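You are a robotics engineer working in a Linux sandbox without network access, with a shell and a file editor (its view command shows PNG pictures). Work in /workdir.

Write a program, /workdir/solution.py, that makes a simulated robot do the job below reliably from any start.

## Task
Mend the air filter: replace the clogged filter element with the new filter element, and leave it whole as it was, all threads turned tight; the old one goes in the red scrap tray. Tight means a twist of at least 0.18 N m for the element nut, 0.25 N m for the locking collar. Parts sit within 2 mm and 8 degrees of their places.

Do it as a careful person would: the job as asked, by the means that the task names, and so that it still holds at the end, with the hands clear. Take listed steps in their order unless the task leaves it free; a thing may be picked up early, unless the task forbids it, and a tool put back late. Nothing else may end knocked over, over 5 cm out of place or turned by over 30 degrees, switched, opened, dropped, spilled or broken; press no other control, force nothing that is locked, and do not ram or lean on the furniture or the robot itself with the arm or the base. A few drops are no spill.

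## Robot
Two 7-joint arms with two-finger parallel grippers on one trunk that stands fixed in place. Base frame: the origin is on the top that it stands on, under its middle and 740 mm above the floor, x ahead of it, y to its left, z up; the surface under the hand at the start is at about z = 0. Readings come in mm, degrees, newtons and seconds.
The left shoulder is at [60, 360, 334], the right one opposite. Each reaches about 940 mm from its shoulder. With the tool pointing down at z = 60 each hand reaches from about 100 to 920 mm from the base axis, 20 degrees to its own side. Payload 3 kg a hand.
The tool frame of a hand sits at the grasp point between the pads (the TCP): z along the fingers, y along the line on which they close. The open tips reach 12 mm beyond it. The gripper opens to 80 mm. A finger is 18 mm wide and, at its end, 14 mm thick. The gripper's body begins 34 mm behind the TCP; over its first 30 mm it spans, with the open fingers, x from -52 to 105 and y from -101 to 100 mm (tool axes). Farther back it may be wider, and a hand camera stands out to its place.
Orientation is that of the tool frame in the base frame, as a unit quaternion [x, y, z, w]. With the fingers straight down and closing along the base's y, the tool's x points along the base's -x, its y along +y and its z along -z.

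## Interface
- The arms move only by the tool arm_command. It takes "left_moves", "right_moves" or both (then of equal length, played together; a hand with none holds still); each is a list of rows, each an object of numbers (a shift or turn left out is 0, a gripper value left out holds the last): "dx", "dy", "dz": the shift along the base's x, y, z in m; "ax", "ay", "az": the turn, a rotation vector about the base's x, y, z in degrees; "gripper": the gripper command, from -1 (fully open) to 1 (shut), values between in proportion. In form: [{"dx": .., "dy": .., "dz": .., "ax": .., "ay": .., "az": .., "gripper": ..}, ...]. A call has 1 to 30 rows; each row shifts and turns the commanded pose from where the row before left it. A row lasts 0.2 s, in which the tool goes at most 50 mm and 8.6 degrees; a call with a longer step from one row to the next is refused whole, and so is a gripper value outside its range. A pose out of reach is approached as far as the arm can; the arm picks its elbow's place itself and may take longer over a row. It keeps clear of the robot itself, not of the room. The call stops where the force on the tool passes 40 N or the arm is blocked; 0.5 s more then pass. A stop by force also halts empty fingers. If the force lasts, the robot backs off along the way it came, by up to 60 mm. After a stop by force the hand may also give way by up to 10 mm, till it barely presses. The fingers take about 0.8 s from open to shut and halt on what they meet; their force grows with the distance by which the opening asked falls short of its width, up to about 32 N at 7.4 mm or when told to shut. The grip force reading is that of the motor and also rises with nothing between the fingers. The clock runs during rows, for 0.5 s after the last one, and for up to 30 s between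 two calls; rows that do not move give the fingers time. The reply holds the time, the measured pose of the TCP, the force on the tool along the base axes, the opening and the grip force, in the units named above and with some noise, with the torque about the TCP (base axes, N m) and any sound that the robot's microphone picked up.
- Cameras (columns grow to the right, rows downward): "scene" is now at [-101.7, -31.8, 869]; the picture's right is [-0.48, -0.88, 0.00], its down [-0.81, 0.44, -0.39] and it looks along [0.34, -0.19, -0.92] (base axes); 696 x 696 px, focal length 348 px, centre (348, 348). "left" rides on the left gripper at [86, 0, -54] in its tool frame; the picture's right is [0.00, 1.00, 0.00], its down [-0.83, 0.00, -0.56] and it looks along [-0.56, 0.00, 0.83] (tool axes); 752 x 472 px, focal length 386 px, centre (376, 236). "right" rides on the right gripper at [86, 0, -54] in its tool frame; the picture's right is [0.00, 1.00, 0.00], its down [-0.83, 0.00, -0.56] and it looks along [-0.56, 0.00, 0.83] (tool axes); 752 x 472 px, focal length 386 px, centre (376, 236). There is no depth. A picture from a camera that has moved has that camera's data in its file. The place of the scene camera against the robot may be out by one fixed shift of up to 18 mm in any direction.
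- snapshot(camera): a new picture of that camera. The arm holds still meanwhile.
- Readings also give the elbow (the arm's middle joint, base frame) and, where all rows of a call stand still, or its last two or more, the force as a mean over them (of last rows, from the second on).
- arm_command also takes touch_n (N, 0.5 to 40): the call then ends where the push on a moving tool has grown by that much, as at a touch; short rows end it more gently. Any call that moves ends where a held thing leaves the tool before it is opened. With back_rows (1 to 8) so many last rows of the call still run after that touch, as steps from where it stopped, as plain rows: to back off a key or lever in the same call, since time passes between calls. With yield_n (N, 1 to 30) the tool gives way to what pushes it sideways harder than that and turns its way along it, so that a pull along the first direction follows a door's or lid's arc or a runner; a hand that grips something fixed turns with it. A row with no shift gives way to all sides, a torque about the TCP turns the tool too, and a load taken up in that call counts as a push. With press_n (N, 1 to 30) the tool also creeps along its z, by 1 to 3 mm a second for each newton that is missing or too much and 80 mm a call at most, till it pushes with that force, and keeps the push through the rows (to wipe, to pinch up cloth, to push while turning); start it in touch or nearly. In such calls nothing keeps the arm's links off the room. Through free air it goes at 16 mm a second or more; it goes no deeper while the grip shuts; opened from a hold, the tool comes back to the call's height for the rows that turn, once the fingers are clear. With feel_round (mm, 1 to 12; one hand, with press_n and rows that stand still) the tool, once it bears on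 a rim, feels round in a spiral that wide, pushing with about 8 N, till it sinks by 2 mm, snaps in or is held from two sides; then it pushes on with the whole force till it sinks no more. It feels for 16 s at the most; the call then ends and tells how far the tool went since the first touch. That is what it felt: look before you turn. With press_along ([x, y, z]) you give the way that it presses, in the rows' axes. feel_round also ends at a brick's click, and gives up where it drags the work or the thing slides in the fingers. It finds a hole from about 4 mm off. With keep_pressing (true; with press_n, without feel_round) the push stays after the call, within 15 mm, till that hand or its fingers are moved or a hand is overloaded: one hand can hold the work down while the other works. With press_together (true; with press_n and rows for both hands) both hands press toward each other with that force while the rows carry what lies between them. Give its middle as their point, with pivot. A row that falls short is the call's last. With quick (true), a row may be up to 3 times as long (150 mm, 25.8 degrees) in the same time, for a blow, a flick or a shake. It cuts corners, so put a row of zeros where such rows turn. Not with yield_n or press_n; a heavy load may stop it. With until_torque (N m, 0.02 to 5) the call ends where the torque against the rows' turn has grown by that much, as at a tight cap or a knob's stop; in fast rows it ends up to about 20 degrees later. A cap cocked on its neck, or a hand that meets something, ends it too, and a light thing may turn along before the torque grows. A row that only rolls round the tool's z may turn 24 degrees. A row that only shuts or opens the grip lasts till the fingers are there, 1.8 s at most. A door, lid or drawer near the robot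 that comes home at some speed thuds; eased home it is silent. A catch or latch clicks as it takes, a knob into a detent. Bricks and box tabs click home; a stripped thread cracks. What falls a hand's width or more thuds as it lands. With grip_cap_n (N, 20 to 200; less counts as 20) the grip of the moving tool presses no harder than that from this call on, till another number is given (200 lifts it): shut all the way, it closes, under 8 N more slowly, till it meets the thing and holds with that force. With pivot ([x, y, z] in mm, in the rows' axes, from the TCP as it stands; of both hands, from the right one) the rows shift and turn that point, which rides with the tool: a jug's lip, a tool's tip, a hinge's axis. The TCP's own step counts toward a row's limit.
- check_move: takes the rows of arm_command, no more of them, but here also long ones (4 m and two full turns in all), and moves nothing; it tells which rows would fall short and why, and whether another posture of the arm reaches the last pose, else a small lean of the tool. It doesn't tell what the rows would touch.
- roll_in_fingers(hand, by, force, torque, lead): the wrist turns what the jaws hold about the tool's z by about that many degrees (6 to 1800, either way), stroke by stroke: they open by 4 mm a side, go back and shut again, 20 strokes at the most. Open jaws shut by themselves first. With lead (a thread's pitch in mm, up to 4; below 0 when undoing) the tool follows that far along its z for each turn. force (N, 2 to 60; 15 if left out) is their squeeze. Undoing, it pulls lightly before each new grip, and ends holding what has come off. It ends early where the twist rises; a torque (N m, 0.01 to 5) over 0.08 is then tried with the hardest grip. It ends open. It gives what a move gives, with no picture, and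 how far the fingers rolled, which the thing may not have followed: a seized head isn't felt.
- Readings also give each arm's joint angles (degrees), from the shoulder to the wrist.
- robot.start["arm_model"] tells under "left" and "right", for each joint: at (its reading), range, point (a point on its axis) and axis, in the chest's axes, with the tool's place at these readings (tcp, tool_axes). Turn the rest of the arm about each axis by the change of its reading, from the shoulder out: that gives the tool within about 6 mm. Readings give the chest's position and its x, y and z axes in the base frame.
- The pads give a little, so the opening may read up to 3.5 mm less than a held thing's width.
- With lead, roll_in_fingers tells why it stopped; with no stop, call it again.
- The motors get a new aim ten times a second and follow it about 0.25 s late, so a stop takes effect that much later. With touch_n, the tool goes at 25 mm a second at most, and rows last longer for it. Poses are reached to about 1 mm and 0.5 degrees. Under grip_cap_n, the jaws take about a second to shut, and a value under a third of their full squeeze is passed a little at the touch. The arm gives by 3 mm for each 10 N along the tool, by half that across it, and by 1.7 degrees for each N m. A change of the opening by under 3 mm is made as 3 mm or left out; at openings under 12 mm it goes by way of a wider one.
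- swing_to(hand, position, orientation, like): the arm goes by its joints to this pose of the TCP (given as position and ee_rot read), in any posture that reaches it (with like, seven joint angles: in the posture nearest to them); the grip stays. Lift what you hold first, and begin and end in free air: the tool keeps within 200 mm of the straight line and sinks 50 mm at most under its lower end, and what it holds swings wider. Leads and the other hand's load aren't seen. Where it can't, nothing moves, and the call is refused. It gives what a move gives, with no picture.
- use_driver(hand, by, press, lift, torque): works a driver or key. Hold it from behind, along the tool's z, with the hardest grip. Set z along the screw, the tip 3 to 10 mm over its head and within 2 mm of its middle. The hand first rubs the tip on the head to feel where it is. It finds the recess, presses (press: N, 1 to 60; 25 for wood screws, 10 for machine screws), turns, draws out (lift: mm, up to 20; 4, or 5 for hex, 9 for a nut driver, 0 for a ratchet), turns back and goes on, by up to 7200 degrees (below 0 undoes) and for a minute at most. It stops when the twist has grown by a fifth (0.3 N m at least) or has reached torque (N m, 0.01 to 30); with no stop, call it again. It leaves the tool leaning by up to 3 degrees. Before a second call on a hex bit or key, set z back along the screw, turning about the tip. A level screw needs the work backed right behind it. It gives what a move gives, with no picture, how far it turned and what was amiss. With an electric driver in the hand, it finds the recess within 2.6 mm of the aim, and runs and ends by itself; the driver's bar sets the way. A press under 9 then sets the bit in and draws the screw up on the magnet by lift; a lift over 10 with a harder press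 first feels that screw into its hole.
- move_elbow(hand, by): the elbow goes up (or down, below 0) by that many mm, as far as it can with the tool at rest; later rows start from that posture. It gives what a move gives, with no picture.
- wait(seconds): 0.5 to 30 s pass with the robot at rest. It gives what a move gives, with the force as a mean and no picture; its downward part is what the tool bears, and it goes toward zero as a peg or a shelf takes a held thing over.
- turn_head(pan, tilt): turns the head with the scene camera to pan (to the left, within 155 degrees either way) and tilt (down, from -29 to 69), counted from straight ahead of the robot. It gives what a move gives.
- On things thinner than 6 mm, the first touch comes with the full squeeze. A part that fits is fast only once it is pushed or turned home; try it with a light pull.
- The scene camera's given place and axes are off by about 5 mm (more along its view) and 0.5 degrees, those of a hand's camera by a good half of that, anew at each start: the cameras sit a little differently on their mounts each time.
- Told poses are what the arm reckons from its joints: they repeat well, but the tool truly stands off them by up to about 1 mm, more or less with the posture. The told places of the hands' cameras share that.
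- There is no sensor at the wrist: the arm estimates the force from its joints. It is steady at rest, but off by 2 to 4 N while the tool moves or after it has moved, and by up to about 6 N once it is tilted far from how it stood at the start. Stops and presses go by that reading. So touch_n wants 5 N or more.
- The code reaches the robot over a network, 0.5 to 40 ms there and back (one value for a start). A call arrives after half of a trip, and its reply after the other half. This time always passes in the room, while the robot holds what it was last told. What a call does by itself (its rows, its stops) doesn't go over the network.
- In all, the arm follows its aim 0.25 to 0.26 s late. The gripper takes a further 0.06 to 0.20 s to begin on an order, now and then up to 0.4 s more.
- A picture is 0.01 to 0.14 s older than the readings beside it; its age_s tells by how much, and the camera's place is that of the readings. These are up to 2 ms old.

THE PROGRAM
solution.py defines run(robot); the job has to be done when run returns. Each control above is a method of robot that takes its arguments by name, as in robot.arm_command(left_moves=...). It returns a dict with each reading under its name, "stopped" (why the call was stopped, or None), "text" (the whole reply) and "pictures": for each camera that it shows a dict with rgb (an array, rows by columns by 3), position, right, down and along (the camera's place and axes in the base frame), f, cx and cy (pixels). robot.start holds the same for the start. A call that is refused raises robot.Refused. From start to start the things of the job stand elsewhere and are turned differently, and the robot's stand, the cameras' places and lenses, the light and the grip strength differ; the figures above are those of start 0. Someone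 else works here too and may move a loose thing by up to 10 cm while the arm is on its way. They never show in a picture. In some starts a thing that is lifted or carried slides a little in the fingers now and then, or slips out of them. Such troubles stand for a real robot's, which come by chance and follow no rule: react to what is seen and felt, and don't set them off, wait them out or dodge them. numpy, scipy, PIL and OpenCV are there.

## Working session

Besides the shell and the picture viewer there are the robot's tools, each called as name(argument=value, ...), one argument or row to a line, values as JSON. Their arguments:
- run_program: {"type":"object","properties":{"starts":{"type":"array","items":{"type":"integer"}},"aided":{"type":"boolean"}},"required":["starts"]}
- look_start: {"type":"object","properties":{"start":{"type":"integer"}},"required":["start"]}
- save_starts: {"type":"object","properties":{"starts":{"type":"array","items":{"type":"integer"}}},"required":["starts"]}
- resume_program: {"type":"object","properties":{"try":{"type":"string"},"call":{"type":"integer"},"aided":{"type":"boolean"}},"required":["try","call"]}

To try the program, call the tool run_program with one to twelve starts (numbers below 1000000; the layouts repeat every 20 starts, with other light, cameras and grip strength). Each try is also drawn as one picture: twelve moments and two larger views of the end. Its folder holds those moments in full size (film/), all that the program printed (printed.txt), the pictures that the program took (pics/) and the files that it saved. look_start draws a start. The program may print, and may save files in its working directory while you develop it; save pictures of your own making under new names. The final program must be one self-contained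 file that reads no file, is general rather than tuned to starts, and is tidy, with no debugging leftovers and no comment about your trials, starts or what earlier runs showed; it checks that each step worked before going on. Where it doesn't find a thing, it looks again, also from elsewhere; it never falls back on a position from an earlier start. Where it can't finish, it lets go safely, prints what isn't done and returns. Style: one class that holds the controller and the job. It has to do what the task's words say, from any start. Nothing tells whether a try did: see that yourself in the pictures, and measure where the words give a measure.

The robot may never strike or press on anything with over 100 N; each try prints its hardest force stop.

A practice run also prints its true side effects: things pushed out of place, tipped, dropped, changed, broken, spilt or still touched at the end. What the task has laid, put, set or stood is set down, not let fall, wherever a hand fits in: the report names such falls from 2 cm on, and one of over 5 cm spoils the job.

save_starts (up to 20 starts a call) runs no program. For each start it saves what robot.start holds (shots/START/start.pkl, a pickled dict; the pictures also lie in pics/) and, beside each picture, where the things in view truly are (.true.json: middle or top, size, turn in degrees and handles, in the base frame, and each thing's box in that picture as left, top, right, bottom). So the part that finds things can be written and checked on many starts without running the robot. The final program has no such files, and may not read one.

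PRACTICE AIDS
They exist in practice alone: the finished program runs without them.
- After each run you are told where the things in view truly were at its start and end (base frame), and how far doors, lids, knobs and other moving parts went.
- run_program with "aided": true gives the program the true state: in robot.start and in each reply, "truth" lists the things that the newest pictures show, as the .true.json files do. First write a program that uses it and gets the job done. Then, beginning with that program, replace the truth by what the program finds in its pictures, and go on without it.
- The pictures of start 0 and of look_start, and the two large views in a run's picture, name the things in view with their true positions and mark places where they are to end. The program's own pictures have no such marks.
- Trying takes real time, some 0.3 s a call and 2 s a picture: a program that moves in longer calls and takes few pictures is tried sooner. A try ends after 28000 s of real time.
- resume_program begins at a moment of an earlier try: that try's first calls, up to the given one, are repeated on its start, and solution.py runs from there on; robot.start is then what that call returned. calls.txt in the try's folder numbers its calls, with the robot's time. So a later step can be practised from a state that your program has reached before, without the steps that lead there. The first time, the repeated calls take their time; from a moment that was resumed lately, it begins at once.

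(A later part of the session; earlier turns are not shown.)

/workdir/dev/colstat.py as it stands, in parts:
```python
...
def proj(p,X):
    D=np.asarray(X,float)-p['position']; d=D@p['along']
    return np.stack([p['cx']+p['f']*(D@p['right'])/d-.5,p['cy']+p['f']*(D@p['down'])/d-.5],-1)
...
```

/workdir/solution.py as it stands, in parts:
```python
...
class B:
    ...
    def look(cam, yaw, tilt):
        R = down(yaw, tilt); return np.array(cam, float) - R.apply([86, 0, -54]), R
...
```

```bash
cd /workdir; python - <<'EOF'
import pickle,cv2,numpy as np,sys
sys.path.insert(0,'dev')
from colstat import *
ims=[]
def show(f,name,cyl,sz=70):
    p,T=pickle.load(open(f,'rb'))[:2]
    t=[t for t in T if t['name']==name][0]; c=t['centre']; z0=t['foot_top_z'][0]
    uv=proj(p,[c[0],c[1],z0+np.mean(cyl[0][1:])]); K=3
    a=cv2.getRectSubPix(np.ascontiguousarray(p['rgb'][...,::-1]),(2*sz,2*sz),tuple(uv)); a=cv2.resize(a,None,fx=K,fy=K,interpolation=cv2.INTER_CUBIC)
    b=a.copy()
    for r,l,h in cyl:
        for z in (l,h):
            an=np.linspace(0,6.3,60); q=(proj(p,np.c_[c[0]+r*np.cos(an),c[1]+r*np.sin(an),z0+z+0*an])-uv+sz)*K
            cv2.polylines(b,[q.astype('i4')],0,(0,255,0),1)
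    ims.append(np.vstack([a[::-1,::-1],b[::-1,::-1]]))
show('runs/019_start0/k1.pkl','clear filter bowl',[(5,100,109)])
show('runs/009_start0/nut_parked.pkl','element nut',[(12.7,6,15)])
show('runs/016_start0/nut_over.pkl','element nut',[(12.7,6,15)])
show('runs/016_start0/baffle_pre.pkl','baffle disc',[(15,0,8)])
cv2.imwrite('pics/a.png',np.hstack(ims))
import json
sz=set()
for s in range(20):
    for t in json.load(open(f'shots/{s}/pics/000_scene.true.json'))['things']:
        if 'centre' in t: sz.add((t['name'],tuple(t['size']),tuple(t['foot_top_z'])))
print(sorted(sz))
EOF
```

```text
[('backing pad', (46.0, 45.0, 32.0), (4.0, 36.0)), ('clear filter bowl', (49.0, 49.0, 109.0), (56.0, 165.0)), ('element nut', (26.0, 25.0, 15.0), (122.0, 137.0)), ('filter leaflet', (420.0, 193.0, 265.0), (0.0, 265.0)), ('locking collar', (59.0, 59.0, 17.0), (50.0, 67.0)), ('new filter element', (24.0, 23.0, 36.0), (0.0, 36.0)), ('red scrap tray', (100.0, 110.0, 22.0), (0.0, 22.0)), ('ribbed grip', (57.0, 57.0, 76.0), (16.0, 92.0)), ('slotted guard', (50.0, 50.0, 80.0), (60.0, 140.0))]
```

View /workdir/pics/a.png

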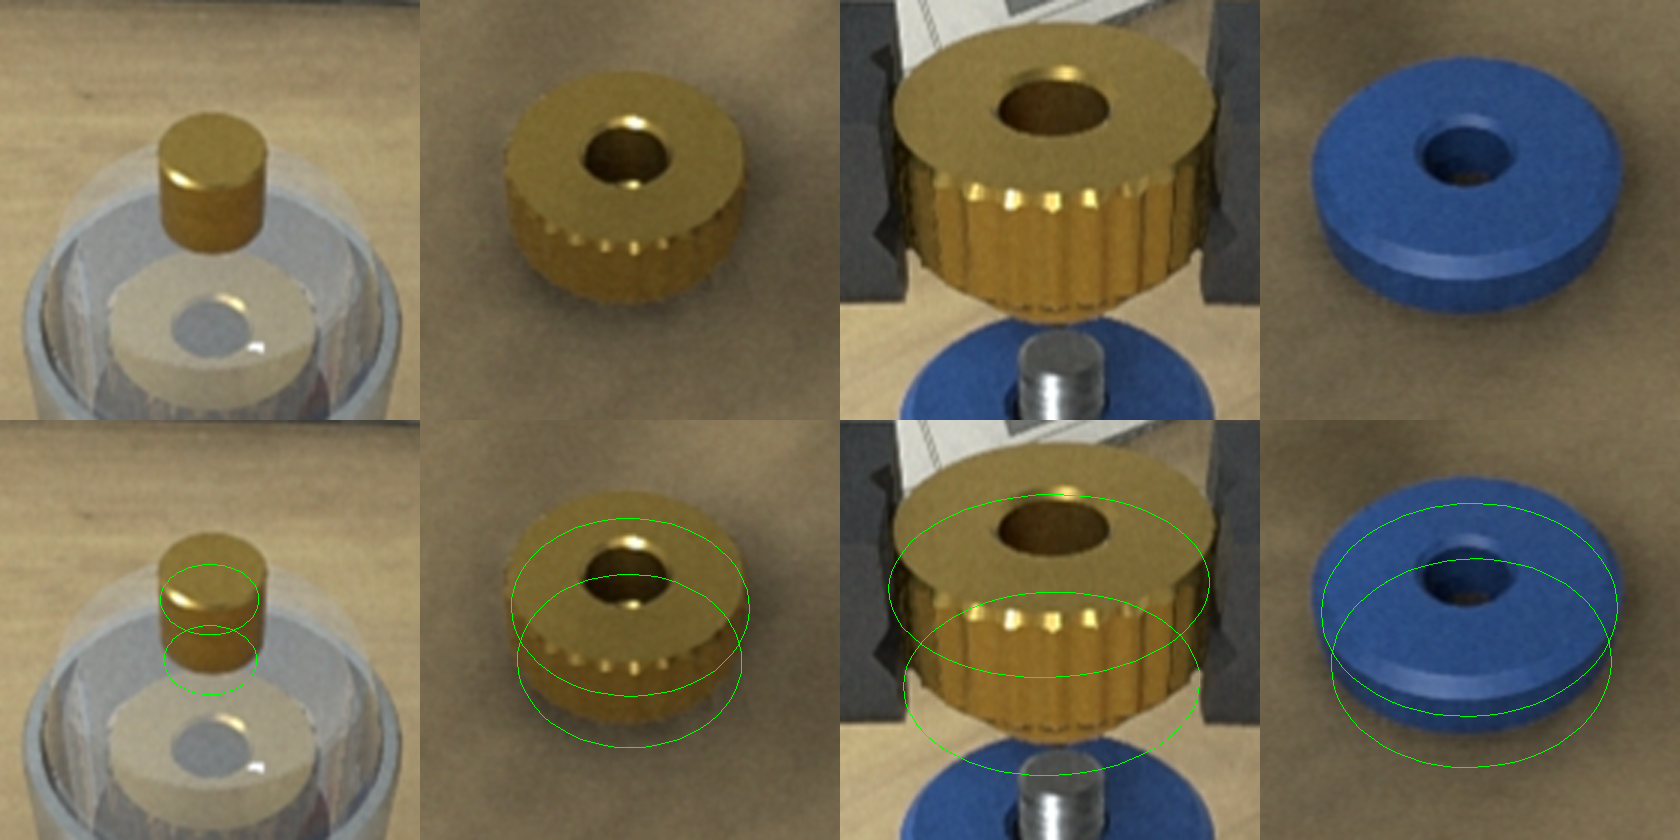

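```bash
cd /workdir; cat > dev/debug.py <<'EOF'


# ======================================================================== development only
import pickle, time, traceback, functools
np.set_printoptions(precision=1, suppress=True, linewidth=220)
TRUE = {'bowl': 'clear filter bowl', 'nut': 'element nut', 'baffle': 'baffle disc', 'seal': 'element seal',
        'old element': 'clogged filter element', 'new element': 'new filter element'}
SHORT = {v: k for k, v in TRUE.items()}; SHORT.update({'locking collar': 'collar', 'slotted guard': 'guard', 'red scrap tray': 'tray', 'filter leaflet': 'leaflet', 'swirl ring': 'swirl'})
LOG = open('log.txt', 'w', buffering=1)
class Spy:
    def __init__(s, robot):
        s._r = robot; s.start = robot.start; s.Refused = robot.Refused; s.n = 0; s.t = 0; s.pics = 0; s.T = {}; s.job = None; s.off = None; s.now = {}
        s.note(robot.start)
    def log(s, *a): print('%4d %6.1f' % (s.n, s.t), *a, file=LOG)
    def note(s, rep):
        j = s.job
        s.now = {SHORT[t['name']]: t for t in rep.get('truth', []) if t['name'] in SHORT}
        for n, t in s.now.items():
            o = s.T.get(n); s.T[n] = t
            mine = j and (j.held or getattr(j, 'busy', None))
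            if o and j and not (n == mine or (mine == 'bowl' and n in ('collar', 'guard')) or n == 'collar' and j.aim[j.hand][5] > 60):
                d = np.array(t['centre']) - o['centre']
                if (np.abs(d).max() > 3 or abs(t['tilt'] - o['tilt']) > 5) and n not in ('collar', 'guard'): s.log('   !! MOVED', n, o['centre'], '->', t['centre'], 'tilt', t['tilt'], 'yaw', o['yaw'], t['yaw'])
        if j and j.held and j.held in s.now and 'left_position' in rep:
            t = s.now[j.held]; R = Rotation.from_quat(rep[j.hand + '_ee_rot'])
            off = np.r_[R.inv().apply(np.array(t['centre']) - rep[j.hand + '_position']), t['tilt']]
            if s.off is None or np.abs(off - s.off)[:3].max() > 1.7 or abs(off - s.off)[3] > 2.5:
                s.log('   held' if s.off is None else '   !! SLID', j.held, off, 'tcp', np.array(rep[j.hand + '_position']), 'w', rep[j.hand + '_grip_width']); s.off = off
        if j and not j.held: s.off = None
    def __getattr__(s, name):
        f = getattr(s._r, name)
        def g(**k):
            s.n += 1
            rep = f(**k); s.t = rep.get('time', s.t)
            if name == 'check_move': return rep
            s.note(rep); j = s.job; h = j.hand
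            if name == 'snapshot':
                p = dict(rep['pictures'][k['camera']]); cv2.imwrite('p%03d.png' % s.pics, p.pop('rgb')[..., ::-1])
                state = {k: v for k, v in vars(j).items() if k not in ('robot', 'readings', 'free', 'fixtures', 'leaflet')}
                state['readings'] = {k: v for k, v in j.readings.items() if k not in ('pictures', 'truth', 'arm_model')}
                pickle.dump((p, s.now, state), open('p%03d.pkl' % s.pics, 'wb')); s.pics += 1
                return rep
            extra = [x for x in rep['text'].split('\n') if not x.startswith(('stops so', 'time', 'left_', 'right_', 'left joints', 'right joints', 'chest', 'head', 'stopped'))]
            if rep['stopped'] or extra or name != 'arm_command':
                s.log('     ', name if name != 'arm_command' else '', {a: b for a, b in k.items() if 'moves' not in a and a != 'hand'}, 'p', np.array(rep[h + '_position']), 'F', rep[h + '_ft_force'], 'Tz', rep[h + '_torque'][2], 'w', rep[h + '_grip_width'],
                      (rep['stopped'] or '').replace('the force on the tool ', '')[:140].split('; the comm')[0], *[e[:160] for e in extra])
            return rep
        return g
def traced(name):
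    f = getattr(FilterMender, name)
    @functools.wraps(f)
    def g(self, *a, **k):
        s = self.robot
        if name == 'take': self.busy = a[0]
        if name in ('bring', 'search', 'turn_collar', 'empty_hand', 'take', 'survey'): s.log('>>', name, *[x for x in a if isinstance(x, (str, np.ndarray))], self.hand)
        try: r = f(self, *a, **k)
        except RuntimeError as e:
            if not getattr(e, 'told', 0): s.log('   !! FAIL in', name, ':', e); e.told = 1
            raise
        finally:
            if name == 'bring': self.busy = None
        if name == 'look':
            out = []
            for n in r[1]:
                t = s.now.get(n); est = self.tray.mean(0) if n == 'tray' else self.places[n]
                out.append('%s %s' % (n, (est[:2] - t['centre'][:2]) if t else est[:2]))
            s.log('   look p%03d' % (s.pics - 1), self.aim[self.hand], '; '.join(out))
        elif name == 'calibrate': s.log('   calibrate', self.hand, self.axes[self.hand], np.round(self.mount[self.hand], 2).tolist(), 'true', s.T.get('collar', {}).get('centre'))
        elif name == 'map_bench':
            pickle.dump((self.free, self.fixtures, self.leaflet), open('bench.pkl', 'wb'))
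            L = self.leaflet; t = s.T.get('leaflet')
            s.log('   leaflet', None if L is None else (L[0], L[L[:, 2] == 0][-1]), t and (t['centre'], t['yaw']), 'fixtures', len(self.fixtures))
        elif name in ('collar_arc', 'plan'): s.log('  ', name, self.hand, r)
        elif name == 'stroke':
            if not r[1] or s.n % 7 == 0: s.log('   stroke', np.round(r[0]), r[1], 'F', self.readings[self.hand + '_ft_force'], s.now.get('collar', {}).get('yaw'))
        elif name in ('bring', 'turn_collar'):
            s.log('   done', {n: (t['centre'], t['yaw'], t['tilt']) for n, t in s.T.items() if n == (a[0] if name == 'bring' else 'collar')}, self.turns if name == 'turn_collar' else '')
        return r
    setattr(FilterMender, name, g)
for _n in TRACE if 'TRACE' in globals() else ('bring', 'search', 'turn_collar', 'empty_hand', 'take', 'survey', 'look', 'calibrate', 'map_bench', 'collar_arc', 'plan', 'stroke', 'fit', 'set_down', 'approach'):
    if hasattr(FilterMender, _n): traced(_n)
def run(robot):
    s = Spy(robot); t0 = time.process_time()
    job = s.job = FilterMender(s)
    try: (experiment if 'experiment' in globals() else FilterMender.mend)(job)
    except Exception: s.log(traceback.format_exc()); print(traceback.format_exc()[-300:])
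    s.log('END cpu %.0f' % (time.process_time() - t0), {n: (t['centre'], t['yaw'], t['tilt']) for n, t in s.T.items()})
EOF
cat > dev/mk.sh <<'EOF'
#!/bin/sh
cd /workdir; cat dev/core.py dev/debug.py $1 > solution.py; python -m py_compile solution.py
EOF
chmod +x dev/mk.sh
cat > dev/fake.py <<'EOF'
import sys,pickle,numpy as np,cv2,glob
sys.path.insert(0,'/workdir/dev')
import core
from core import *
np.set_printoptions(precision=1, suppress=True, linewidth=220)
class Fake:
    Refused=ValueError
    def __init__(s): s.start=pickle.load(open('/workdir/shots/0/start.pkl','rb')); s.q=[]
    def snapshot(s,camera): return {'pictures':{camera:s.q.pop(0)}}
def job():
    j=FilterMender(Fake()); j.go=lambda *a,**k:None; j.reachable=lambda *a:True; j.grip=lambda *a,**k:80; j.use=lambda h:None
    return j
def load(run,i):
    """job in the state of picture i of a run, its view and the truth"""
    p,T,state=pickle.load(open(f'{run}/p{i:03d}.pkl','rb')); p['rgb']=cv2.imread(f'{run}/p{i:03d}.png')[...,::-1]
    j=job(); vars(j).update(state)
    try: j.free,j.fixtures,j.leaflet=pickle.load(open(f'{run}/bench.pkl','rb'))
    except OSError: pass
    j.robot.q=[p]*9
    return j,T,p
EOF
cat > /tmp/t.py <<'EOF'
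from fake import *
import time
for s in [0,1,2,3,6,7,8,10,12,15,17,19]:
    P={n:pickle.load(open(f'runs/019_start{s}/{n}.pkl','rb'))[0] for n in 'sv0 sv1 k0 k1 k2 k3 k4'.split()}
    T=pickle.load(open(f'runs/019_start{s}/T.pkl','rb'))
    j=job(); j.robot.q=[P[n] for n in 'sv0 sv1 k0 k0 k1 k2 k3 k4'.split()]
    t0=time.time()
    try: j.survey()
    except Exception as e: print(s,'ERR',repr(e)); continue
    L=j.leaflet
    print(s,'%.1fs'%(time.time()-t0),j.axis[:2]-T['locking collar']['centre'][:2],j.mount['left'],'new',j.places['new element'][:2]-T['new filter element']['centre'][:2],'tray',j.tray.mean(0)[:2]-T['scrap']['top'][:2],None if L is None else (L[0],L[L[:,2]==0][-1]),T['filter leaflet']['centre'][:2],len(j.fixtures))
    j.robot.q=[P[n] for n in 'k0 k1 k2 k3 k4'.split()]
    for i in range(5):
        v,seen=j.look(); print('    ',[(n,(j.places[n][:2]-T['new filter element']['centre'][:2]) if n!='tray' else j.tray.mean(0)[:2]-T['scrap']['top'][:2]) for n in seen],'%.2f'%j.match(v,'bowl',j.seat('bowl'),3)[1],end='')
    print()
EOF
PYTHONPATH=dev python /tmp/t.py 2>&1 | sed 's/array//g; s/new element/new/g' | cut -c1-330
```

```text
Traceback (most recent call last):
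  File "/tmp/t.py", line 1, in <module>
    from fake import *
  File "/workdir/dev/fake.py", line 1, in <module>
    import sys,pickle,numpy as np,cv2,glob
ModuleNotFoundError: No module named 'cv2'
```

```bash
cd /workdir; ls; ls dev; cat dev/core.py
```

```text
dev
pics
runs
shots
solution.py
start0
base.py
colstat.py
core.py
debug.py
drawarm.py
exp.py
fake.py
kin.py
mk.sh
mont.py
ortho.py
"""Mend the air filter: swap the clogged element for the new one and close the filter again.

Lengths are in mm and angles in degrees. A pose is [x, y, z, yaw, roll, tilt] of a TCP. With all
three angles 0 the fingers point down and the hand's camera is on the robot's side; tilt lifts the
camera's side of the hand. The place of a part is the middle of its underside.
"""
from collections import namedtuple

import cv2
import numpy as np
from scipy.optimize import least_squares
from scipy.spatial.transform import Rotation

UP = np.array([0.0, 0.0, 1.0])
SIDE = {'left': 1, 'right': -1}

# seat: height of the underside in the filter; grip: TCP over the underside; squeeze: grip force;
# mark: radius, bottom and top of the coloured cylinder by which the cameras know the part.
Part = namedtuple('Part', 'colour mark radius height seat grip width squeeze')
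PARTS = {
    'bowl': Part('brass', (5.4, 99.3, 109), 30, 109, 56, 96, 38, 200),  # with guard and collar
    'nut': Part('brass', (12.5, 5, 15), 13, 15, 122, 13.2, 24.4, 200),
    'baffle': Part('blue', (15.2, 0, 7.6), 15.5, 8, 114, 13.2, 29.6, 200),
    'seal': Part('red', (12, 0, 8), 12, 8, 106, 13.4, 21.5, 20),
    'old element': Part('brown', (11.8, 0, 36), 12, 36, 70, 30, 23, 200),
    'new element': Part('white', (11.8, 0, 36), 12, 36, 70, 30, 23, 200),
}
HOUSING = ((62, 0, 11), (40, 11, 44), (26, 44, 56), (17, 56, 70), (4, 70, 128))  # radius, bottom, top
STUD_TOP = 128
TRAY_FLOOR, TRAY_RIM = 4, 22
COLLAR_WIDTH, COLLAR_GRIP, COLLAR_PITCH, COLLAR_TILT = 58, 61, 1.5, 79
NUT_PITCH = 1.25
LEAFLET_SLOPE = np.radians(54)

# Boxes in the tool frame (lowest corner, highest corner): palm, body, camera and wrist.
HAND = (((-35, -101, -44), (32, 101, -34)), ((-52, -101, -110), (32, 101, -42)),
        ((32, -45, -80), (105, 45, -34)), ((-50, -50, -280), (50, 50, -110)))
CAMERA = np.array([86.0, 0.0, -54.0])

CELL = 4
GRID = np.stack(np.meshgrid(np.arange(-60, 700, CELL), np.arange(-520, 520, CELL), 0.0,
                            indexing='ij'), -1)[:, :, 0]

View = namedtuple('View', 'eye axes focal centre charts')


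def pose(point, yaw=0.0, tilt=0.0):
    return np.array([*point, yaw, 0.0, tilt], float)


def raised(p, by):
    return p + np.array([0, 0, by, 0, 0, 0])[:len(p)]


def at_height(p, z):
    return raised(p, z - p[2])


def attitude(poses):
    return Rotation.from_euler('ZXY', np.asarray(poses)[..., 3:] + [0, 0, 180], degrees=True)


def heading(azimuth):
    angle = np.radians(azimuth)
    return np.stack([np.cos(angle), np.sin(angle), 0 * angle], -1)


def apart(a, b):
    return np.linalg.norm(np.asarray(a)[..., :2] - np.asarray(b)[..., :2], axis=-1)


def ramp(values, low, high):
    return np.clip((values - low) / (high - low), 0, 1)


def disc(radius):
    return cv2.getStructuringElement(cv2.MORPH_ELLIPSE, (2 * int(radius) + 1,) * 2)


def cylinder(base, radius, bottom, top, axis=UP, rings=2, count=32):
    """Points on rings round a cylinder."""
    across = np.cross(axis, [1, 0, 0] if abs(axis[0]) < 0.7 else [0, 1, 0])
    across /= np.linalg.norm(across)
    ring = radius * heading(np.arange(count) * 360 / count) @ [across, np.cross(axis, across), axis]
    return np.vstack([base + ring + along * axis for along in np.linspace(bottom, top, rings)])


def project(view, points):
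    local = (points - view.eye) @ view.axes.T
    return view.centre + view.focal * local[..., :2] / np.maximum(local[..., 2:], 5)


def ground(view, pixels, z):
    """Where the rays through these pixels come down to the height z."""
    flat = (pixels - view.centre) / view.focal
    rays = np.concatenate([flat, np.ones_like(flat[..., :1])], -1) @ view.axes
    return view.eye + rays * (z - view.eye[2]) / np.minimum(rays[..., 2:], -0.02)


def outline(view, points):
    return cv2.convexHull(project(view, points).astype(np.float32))[:, 0]


def sample(view, colour, points):
    """How much of the colour the picture shows at these points; nan outside it."""
    pixels = project(view, points).astype(np.float32).reshape(len(points), -1, 2)
    values = cv2.remap(view.charts[colour], pixels, None, cv2.INTER_NEAREST, borderValue=np.nan)
    return values.reshape(points.shape[:-1])


def blobs(mask):
    return cv2.findContours(mask.astype(np.uint8), cv2.RETR_EXTERNAL, cv2.CHAIN_APPROX_NONE)[0]


class FilterMender:
    def __init__(self, robot):
        self.robot = robot
        self.readings = robot.start
        self.aim = {hand: np.zeros(6) for hand in SIDE}
        for hand in SIDE:
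            self.aim[hand] = self.measured(hand)
        self.hand = 'left'                    # the hand at work; the other one rests
        self.held = None
        self.mount = {hand: np.zeros(6) for hand in SIDE}  # corrections of the cameras' places
        self.wood = {}                        # the bench's hue in each camera
        self.axes = {}                        # foot of the filter's axis, as each hand finds it
        self.fitted = ['old element', 'seal', 'baffle', 'nut', 'bowl']
        self.places = {}                      # loose parts
        self.tray = None                      # corners of the tray's rim
        self.free = None                      # mm to the nearest thing, for each cell of the bench
        self.fixtures = np.zeros((0, 3))      # points on the leaflet and on other work
        self.leaflet = None
        self.bowl_turn = 0.0
        self.turns = {}                       # degrees by which each thread was undone

    # ------------------------------------------------------------------ motion

    def call(self, tool, **arguments):
        self.readings = getattr(self.robot, tool)(**arguments)
        return self.readings

    def command(self, rows, **options):
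        return self.call('arm_command', **{self.hand + '_moves': rows}, **options)

    def measured(self, hand=None):
        hand = hand or self.hand
        point = self.readings[hand + '_position']
        turn = Rotation.from_quat(self.readings[hand + '_ee_rot'])
        yaw, roll, tilt = (turn * Rotation.from_euler('y', 180, degrees=True)).as_euler('ZXY', degrees=True)
        near = self.aim[hand][3]
        if tilt < 60:
            near = self.middle_yaw(point, hand) + SIDE[hand] * (self.readings[hand + '_joint angles'][6] + 45)
        return np.array([*point, yaw + 360 * round((near - yaw) / 360), roll, tilt])

    def middle_yaw(self, point, hand=None):
        """The yaw at which the wrist has the most room both ways."""
        side = SIDE[hand or self.hand]
        return np.degrees(np.arctan2(point[1] - 360 * side, point[0] - 60)) - 45 * side

    def rows(self, way, step, turn):
        poses = [self.aim[self.hand]]
        for goal in way:
            change = goal - poses[-1]
            count = np.ceil(max(np.linalg.norm(change[:3]) / step, np.linalg.norm(change[3:]) / turn) - 1e-3)
            poses.extend(np.linspace(poses[-1], goal, int(count) + 1)[1:])
        if len(poses) == 1:
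            return [{}]
        turns = attitude(poses)
        steps = np.hstack([np.diff(poses, axis=0)[:, :3] / 1000,
                           (turns[1:] * turns[:-1].inv()).as_rotvec(degrees=True)])
        return [dict(zip(('dx', 'dy', 'dz', 'ax', 'ay', 'az'), map(float, row))) for row in steps]

    def move(self, *way, step=45, turn=8.2, **options):
        """Follow the way; tells whether the hand came to its end."""
        rows = self.rows(way, step, turn)
        arrived = True
        while rows and arrived:
            reply = self.command(rows[:30], **options)
            arrived = not reply['stopped'] and 'out of reach' not in reply['text']
            rows = rows[30:]
        self.aim[self.hand] = way[-1]
        error = np.abs(self.measured() - way[-1]).max()
        if error > 2.5 or not arrived:
            self.aim[self.hand] = self.measured()
        return arrived and error < 8

    def go(self, *way, **options):
        if not self.move(*way, **options):
            raise RuntimeError('the %s hand did not get through' % self.hand)

    def settle(self, goal):
        """Go to a pose in free air and take out what the arm is off by."""
        self.go(goal)
        for _ in range(4):
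            error = self.measured() - goal
            if np.linalg.norm(error[:2]) < 0.5 and np.abs(error[2:]).max() < 0.9:
                break
            self.aim[self.hand] = self.measured()
            self.go(goal)

    def reachable(self, *way):
        rows = self.rows(way, 600, 40)
        try:
            return 'fall short' not in self.robot.check_move(**{self.hand + '_moves': rows})['text']
        except self.robot.Refused:
            return False

    def grip(self, width, **options):
        self.command([{'gripper': float(1 - width / 40)}], **options)
        return self.readings[self.hand + '_grip_width']

    def route(self, goal):
        """Up and across to above the goal, at a height where hand and load clear all things."""
        height = 145 + (PARTS[self.held].grip if self.held else 20)
        if 'bowl' in self.fitted:
            height += 40
        start = self.aim[self.hand]
        return [at_height(start, max(start[2], height)), at_height(goal, max(goal[2], height))]

    def use(self, hand):
        """Put the other hand away and work with this one."""
        self.hand = 'left' if hand == 'right' else 'right'
        rest = pose([430, 360 * SIDE[self.hand], 600])
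        if np.abs(self.aim[self.hand] - rest).max() > 10:
            here = self.aim[self.hand]
            self.go(at_height(here, max(here[2], 330)), rest)
        self.hand = hand

    # ------------------------------------------------------------------ vision

    def snapshot(self):
        picture = self.robot.snapshot(camera=self.hand)['pictures'][self.hand]
        axes = np.array([picture['right'], picture['down'], picture['along']], float)
        view = View(np.array(picture['position'], float), axes, picture['f'],
                    np.array([picture['cx'], picture['cy']]) - 0.5, {})
        logs = np.log(cv2.GaussianBlur(picture['rgb'].astype(np.float32), (0, 0), 0.8) + 6)
        tones = np.dstack([logs[..., 0] - logs[..., 1], logs[..., 1] - logs[..., 2], logs.mean(2)])
        few = tones[:320:4, ::4].reshape(-1, 3)
        if self.hand not in self.wood:
            self.wood[self.hand] = np.median(few[few[:, 1] > np.percentile(few[:, 1], 40)], axis=0)
        wood = self.wood[self.hand]
        for _ in range(2):
            like = few[apart(few, wood) < 0.06]
            wood = np.median(like, axis=0) if len(like) > 500 else wood
        warm, yellow, light = np.moveaxis(tones - wood, 2, 0)
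        grey = -warm - yellow
        red, blue, dark = ramp(warm, 0.35, 0.55), ramp(grey, 0.65, 0.95), ramp(-light, 0.55, 0.85)
        view.charts.update(
            red=red * ramp(-yellow, -0.2, -0.1), blue=blue,
            brass=ramp(yellow, 0.12, 0.3) * (1 - red),
            white=ramp(grey, 0.11, 0.22) * (1 - blue) * (1 - dark),
            black=ramp(grey, 0.05, 0.15) * (1 - blue) * dark,
            brown=ramp(warm, 0.07, 0.15) * (1 - red) * ramp(-light, 0.25, 0.55) * ramp(-yellow, -0.3, -0.2),
            wood=ramp(-np.hypot(warm, 0.8 * yellow), -0.12, -0.07) * ramp(light, -1.1, -0.8))
        return self.corrected(view, self.mount[self.hand])

    @staticmethod
    def corrected(view, mount):
        return view._replace(eye=view.eye + mount[:3] @ view.axes,
                             axes=Rotation.from_rotvec(mount[3:], degrees=True).as_matrix() @ view.axes)

    def match(self, view, name, place, reach, axis=UP):
        """Slide the part's outline over its colour; gives the best place and how well it fits."""
        radius, bottom, top = PARTS[name].mark
        chart = view.charts[PARTS[name].colour]
        quality = 0.0
        for limit in (reach, min(reach, 3)):
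            middle = place + axis * (bottom + top) / 2
            depth = (middle - view.eye) @ view.axes[2]
            pixel = project(view, middle)
            if depth < 50 or np.any(np.abs(pixel - view.centre) > view.centre):
                return place, 0.0
            edge = outline(view, cylinder(place, radius, bottom, top, axis))
            band, pad = max(2, round(2 * view.focal / depth)), int(limit * view.focal / depth) + 2
            corner = np.floor(edge.min(0)) - band - 1
            size = (edge.max(0) - corner + band + 3).astype(int)
            shape = np.zeros(4 * size[::-1], np.uint8)
            cv2.fillConvexPoly(shape, np.round(4 * (edge - corner) + 1.5).astype(np.int32), 255)
            shape = cv2.resize(shape, size, interpolation=cv2.INTER_AREA).astype(np.float32)
            inner, outer = shape - cv2.erode(shape, disc(band)), cv2.dilate(shape, disc(band)) - shape
            patch = cv2.warpAffine(chart, np.c_[np.eye(2), pad - corner], size + 2 * pad)
            score = cv2.matchTemplate(patch, inner / inner.sum() - outer / outer.sum(), cv2.TM_CCORR)
            _, quality, _, (u, v) = cv2.minMaxLoc(score[1:-1, 1:-1])
            shift = np.array([u + 1.0 - pad, v + 1.0 - pad])
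            for i, (a, b, c) in enumerate((score[v + 1, u:u + 3], score[v:v + 3, u + 1])):
                shift[i] += np.clip((c - a) / (2 * max(2 * b - a - c, 1e-6)), -0.5, 0.5)
            place = place + ground(view, pixel + shift, middle[2]) - middle
        return place, quality

    def spot(self, view, name):
        """Places on the bench where the picture shows this part, the best fit first."""
        part = PARTS[name]
        radius, bottom, top = part.mark
        mask = cv2.morphologyEx(view.charts[part.colour], cv2.MORPH_CLOSE, disc(1)) > 0.5
        found = []
        for blob in blobs(mask):
            hull = cv2.convexHull(blob)
            area = cv2.contourArea(hull)
            if area < 25:
                continue
            middle = ground(view, (hull[:, 0].min(0) + hull[:, 0].max(0)) / 2, (bottom + top) / 2)
            place = at_height(middle, 0)
            if not self.open_bench(view, name, middle):
                continue
            if 0.3 < area / cv2.contourArea(outline(view, cylinder(place, *part.mark))) < 2.5:
                place, quality = self.match(view, name, place, 10)
                if quality > 0.4 and (name != 'bowl' or self.shows_collar(view, place)):
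                    found.append((place, quality))
        return sorted(found, key=lambda entry: -entry[1])

    def open_bench(self, view, name, point):
        """Whether the point lies on the bench and is seen beside the things that might mislead."""
        if not (-50 < point[0] < 680 and abs(point[1]) < 500):
            return False
        if name != 'bowl' and len(self.fixtures) and apart(self.fixtures[self.fixtures[:, 2] > 30], point).min() < 15:
            return False
        covers = [cylinder(self.axis, 40, 11, 44)] if name != 'bowl' else []
< truncated lines 336-600 >
...name) if name in self.fitted else self.places[name]
            point = raised(place, PARTS[name].grip)
            prefer = self.middle_yaw(point) - 70 if name == 'nut' and name in self.fitted else None
            options = []
            for tilt in (0, -14, 14, -27, 27) if 'element' in name else (0,):
                options.append(self.postures(name, point, tilt, prefer=prefer))
            for least in (5, -100):
                for ranked in options:
                    for entry in [entry for entry in ranked if entry[0] > least]:
                        grasp = self.first_reachable([entry])
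                        if grasp is None:
                            continue
                        if self.release_pose(name, goal, grasp[5], grasp[3]) is not None:
                            return grasp
                        if name != 'bowl':
                            break
        raise RuntimeError('no hand can bring the %s to the %s' % (name, goal))

    # ------------------------------------------------------------------ handling

    def lookout(self, goal):
        """Go above the goal, a little back from it so that the camera sees it at a slant, and look."""
        way = self.route(goal)
        eye = way[1][:3] + attitude(goal).apply(CAMERA)
        slant = (24 if self.held else 32) - min(goal[5], 0)
        back = np.clip(eye[2] * np.tan(np.radians(slant)) - apart(eye, goal), 0, 130)
        behind = way[1] - np.r_[back * heading(goal[3]), 0, 0, 0]
        if self.reachable(way[0], behind, way[1]):
            way[1] = behind
        self.go(*way)
        return self.look()

    def approach(self, name, goal):
        """Bring the open hand just over the part, following it if it has been moved; gives the grasp."""
        part = PARTS[name]
        for _ in range(6):
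            grasp = self.plan(name, goal)
            hover = raised(grasp, part.height - part.grip + 28)
            self.grip(part.width + 22)
            if name in self.fitted:
                self.go(*self.route(grasp))
                self.settle(at_height(hover, max(hover[2], STUD_TOP + 20)))
                return grasp
            self.lookout(grasp)
            if apart(self.places[name], grasp) > 12 or not self.postures(name, grasp[:3], grasp[5], [grasp[3]]):
                continue
            self.go(*self.route(grasp), hover)
            if name not in self.look()[1]:
                self.search(name)
            elif apart(self.places[name], grasp) < 12:
                grasp[:2] = hover[:2] = self.places[name][:2]
                self.settle(hover)
                return grasp
        raise RuntimeError('the hand did not get to the %s' % name)

    def holds(self, name):
        return abs(self.readings[self.hand + '_grip_width'] - PARTS[name].width) < (6 if name == 'seal' else 3.5)

    def take(self, name, grasp):
        """Close on the part and lift it clear."""
        part = PARTS[name]
        if not self.move(grasp, step=5, touch_n=8) and self.measured()[2] > grasp[2] + 3:
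            raise RuntimeError('the fingers met something over the %s' % name)
        if name == 'nut' and name in self.fitted:
            self.unscrew_nut(grasp)
        else:
            self.grip(0, grip_cap_n=part.squeeze)
        if not self.holds(name):
            raise RuntimeError('the fingers did not close on the %s' % name)
        self.held = name
        here = self.aim[self.hand]
        if name in self.fitted:
            self.go(at_height(here, STUD_TOP + part.grip + (22 if name == 'bowl' else 6)), step=5, touch_n=12)
            self.fitted.remove(name)
        else:
            self.go(raised(here, 20), step=10)
        self.places[name] = at_height(here[:3], 0)

    def let_go(self):
        """Open the fingers and rise clear of what they held."""
        part = PARTS[self.held]
        self.grip(part.width + 20)
        self.held = None
        here = self.aim[self.hand]
        self.go(raised(here, part.height - part.grip + 28), step=15)

    def set_down(self, name, goal):
        """Stand the held part on the bench or in the tray."""
        tilt, yaw = self.aim[self.hand][[5, 3]]
        tilt = round(tilt) if abs(tilt) > 3 else 0
        for _ in range(5):
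            release = self.release_pose(name, goal, tilt, yaw)
            if release is None:
                raise RuntimeError('no place was found for the %s' % name)
            self.lookout(release)
            if goal == 'tray':
                rim = self.tray[:, :2].astype(np.float32)
                clear = cv2.pointPolygonTest(rim, tuple(release[:2]), True) > 24
            else:
                near = [apart(place, release) - PARTS[other].radius for other, place in self.others(name).items()]
                clear = min(near) > PARTS[name].radius + 10 and apart(self.tray.mean(0), release) > 95
            if clear and self.postures(name, release[:3], tilt, [release[3]]):
                break
        else:
            raise RuntimeError('no place stayed free for the %s' % name)
        self.go(*self.route(release), raised(release, 22), step=35)
        self.move(raised(release, -6), step=3, touch_n=6)
        if not self.holds(name) or self.measured()[2] > release[2] + 18:
            raise RuntimeError('the %s did not come down on the %s' % (name, goal))
        if name == 'bowl':
            self.bowl_turn += release[3] - yaw
        self.places[name] = raised(release[:3], -PARTS[name].grip)
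        self.let_go()
        if name not in self.look()[1]:
            self.search(name)

    def fit(self, name):
        """Slide the held part down over the stud onto its seat."""
        part = PARTS[name]
        tilt, yaw = self.aim[self.hand][[5, 3]]
        release = self.release_pose(name, 'filter', round(tilt) if abs(tilt) > 3 else 0, yaw)
        if release is None:
            raise RuntimeError('the %s cannot be brought over the filter' % name)
        if name == 'nut':
            release[3] = self.middle_yaw(release) + 80
        self.go(*self.route(release))
        self.settle(at_height(release, STUD_TOP + part.grip + (24 if name == 'bowl' else 10)))
        self.snapshot()
        self.move(raised(release, -4), step=4, touch_n=7)
        if name == 'nut':
            self.screw_nut(release)
        else:
            for _ in range(2):
                if self.holds(name) and self.measured()[2] > release[2] + 2.5:
                    self.command([{}, {}], press_n=8, feel_round=5, press_along=[0, 0, -1])
                    self.aim[self.hand] = self.measured()
            if not self.holds(name) or self.measured()[2] > release[2] + 9:
                raise RuntimeError('the %s did not go down over the stud' % name)
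        if name == 'bowl':
            self.bowl_turn += release[3] - yaw
        self.fitted.append(name)
        del self.places[name]
        self.let_go()
        self.snapshot()

    def bring(self, name, goal):
        """Bring a part to the filter, the tray or the bench; after a mishap, find it and try again."""
        for _ in range(6):
            try:
                self.take(name, self.approach(name, goal))
                if goal == 'filter':
                    self.fit(name)
                else:
                    self.set_down(name, goal)
                return
            except RuntimeError as mishap:
                print('%s; trying again' % mishap)
                self.empty_hand()
                if name not in self.fitted:
                    self.search(name)
        raise RuntimeError('the %s could not be brought to the %s' % (name, goal))

    def empty_hand(self):
        """Set down whatever is still held, and rise."""
        name = self.held
        self.call('wait', seconds=1.0)
        if name and self.holds(name) and name not in self.fitted:
            self.set_down(name, 'bench')
        else:
            self.held = None
            self.grip(min(80, max(50, self.readings[self.hand + '_grip_width'] + 15)))
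        self.aim[self.hand] = self.measured()
        self.go(self.route(self.aim[self.hand])[0], step=15)

    # ------------------------------------------------------------------ threads

    def roll(self, start, **arguments):
        """Roll the nut in the fingers, beginning at a yaw that leaves the wrist room."""
        self.settle(start)
        reply = self.call('roll_in_fingers', hand=self.hand, **arguments)
        self.aim[self.hand] = self.measured()
        return abs(reply.get('fingers rolled', 0)), reply['text']

    def unscrew_nut(self, grasp):
        for _ in range(3):
            rolled, text = self.roll(at_height(grasp, self.measured()[2]), by=-1800, force=32, lead=-NUT_PITCH)
            self.turns['nut'] = self.turns.get('nut', 0) + rolled
            if 'come off' in text:
                return
        raise RuntimeError('the nut did not come off')

    def screw_nut(self, home):
        """Run the nut down the stud, then turn it as tight as the fingers can."""
        start, total = at_height(home, self.measured()[2]), 0
        rolled, text = self.call('roll_in_fingers', hand=self.hand, by=1300, force=20, lead=NUT_PITCH, torque=0.25), ''
        self.aim[self.hand] = self.measured()
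        for _ in range(3):
            rolled, text = self.roll(home, by=450, force=25, lead=NUT_PITCH, torque=0.25)
            if 'rose to the torque' in text:
                break
        self.roll(home, by=45, force=60, torque=0.4)

    def beside(self, yaw, z, gap=3):
        """The level hand astride the filter."""
        return pose(raised(self.axis, z) + gap * heading(yaw), yaw, COLLAR_TILT)

    def way_in(self, yaw):
        return [pose(raised(self.axis, 290)), self.beside(50 * SIDE[self.hand], 200, 10),
                self.beside(yaw, 200, 10), self.beside(yaw, COLLAR_GRIP + 2, 8)]

    def collar_arc(self):
        """Choose the hand for the collar, and the yaws between which it has room to swing."""
        def widest(yaws):
            runs = np.split(np.sort(yaws), np.flatnonzero(np.diff(np.sort(yaws)) > 5) + 1)
            return max(runs, key=len)
        for least_room, least_swing in ((14, 30), (6, 20), (-4, 10)):
            for hand, side in SIDE.items():
                working, self.hand = self.hand, hand
                points = self.obstacles(housing=False)
                yaws = widest([yaw for yaw in side * np.arange(25, 116, 5)
                               if self.clearance(self.beside(yaw, COLLAR_GRIP), 80, points) > least_room])
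                self.hand = working
                if 5 * (len(yaws) - 1) < least_swing:
                    continue
                self.use(hand)
                self.go(*self.route(pose(raised(self.axis, 290))))
                yaws = widest([yaw for yaw in yaws if self.reachable(*self.way_in(yaw + 4 * side))])
                if 5 * (len(yaws) - 1) >= least_swing:
                    return yaws[0], yaws[-1]
        raise RuntimeError('no hand has room at the collar')

    def turn_collar(self, work):
        """Take a level hand to the collar, do the work there, and take it out again."""
        self.grip(80)
        self.lookout(pose(raised(self.axis, 300), self.aim[self.hand][3]))
        low, high = self.collar_arc()
        if self.hand not in self.axes:
            self.calibrate(self.axis)
        way = self.way_in(5 * round((low + high) / 10))
        self.grip(80, grip_cap_n=200)
        self.go(*self.route(way[0]), *way[1:3])
        try:
            self.go(way[3], step=20)
            work(low, high)
        finally:
            self.grip(80)
            self.go(*self.swing(way[3][3], way[3][2], 8), at_height(way[3], 150), *way[2::-1], step=30)

    def swing(self, yaw, z, gap=3):
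        start = self.aim[self.hand][3]
        return [self.beside(y, z, gap) for y in np.linspace(start, yaw, int(abs(yaw - start) / 7.5) + 2)[1:]]

    def stroke(self, start, end, z, **options):
        """Take a new hold of the collar and turn it; gives the angle and whether it went the whole way."""
        self.grip(COLLAR_WIDTH + 14)
        self.go(*self.swing(start, z))
        self.settle(self.beside(start, z))
        if abs(self.grip(0) - COLLAR_WIDTH) > 4:
            raise RuntimeError('the fingers did not close on the collar')
        arrived = self.move(*self.swing(end, z), **options)
        return abs(self.measured()[3] - start), arrived

    def undo_collar(self, low, high):
        turned = 0
        while turned < 2200:
            z = COLLAR_GRIP + min(turned / 360, 3) * COLLAR_PITCH
            angle, arrived = self.stroke(low, high, z)
            if not arrived:
                raise RuntimeError('the collar does not turn')
            turned += angle
            if turned > 1000:
                loose = self.move(self.beside(high, z + 4), step=1, touch_n=7)
                self.move(self.beside(high, z), step=1, touch_n=7)
                if loose:
                    self.turns['collar'] = turned
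                    return
        raise RuntimeError('the collar does not come off')

    def tighten_collar(self, low, high):
        turned, stalls = 0, 0
        while turned < self.turns['collar'] + 800:
            left = max(self.turns['collar'] - turned, 0)
            z = COLLAR_GRIP + min(left / 360, 3) * COLLAR_PITCH
            angle, arrived = self.stroke(high, low, z, turn=8.2 if left > 260 else 3.8, until_torque=0.5)
            turned += angle
            stalls = stalls + 1 if not arrived and angle < 8 else 0
            if stalls == 2:
                if turned < self.turns['collar'] - 500:
                    raise RuntimeError('the collar jams before it is down')
                return
        raise RuntimeError('the collar does not take its thread')

    # ------------------------------------------------------------------ the job

    def mend(self):
        steps = [('look over the bench', self.survey, ()),
                 ('undo the collar', self.turn_collar, (self.undo_collar,))]
        steps += [('take off the ' + name, self.bring, (name, 'bench')) for name in ('bowl', 'nut', 'baffle', 'seal')]
        steps += [('put the old element in the tray', self.bring, ('old element', 'tray'))]
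        steps += [('fit the ' + name, self.bring, (name, 'filter'))
                  for name in ('new element', 'seal', 'baffle', 'nut', 'bowl')]
        steps += [('tighten the collar', self.turn_collar, (self.tighten_collar,))]
        for index, (_, step, arguments) in enumerate(steps):
            try:
                step(*arguments)
            except (RuntimeError, self.robot.Refused) as mishap:
                print('Stopped: %s. Not done: %s.' % (mishap, ', '.join(s[0] for s in steps[index:])))
                try:
                    self.empty_hand()
                except (RuntimeError, self.robot.Refused) as mishap:
                    print('The hand is not clear: %s.' % mishap)
                return
        print('The filter is mended.')


def run(robot):
    FilterMender(robot).mend()
```

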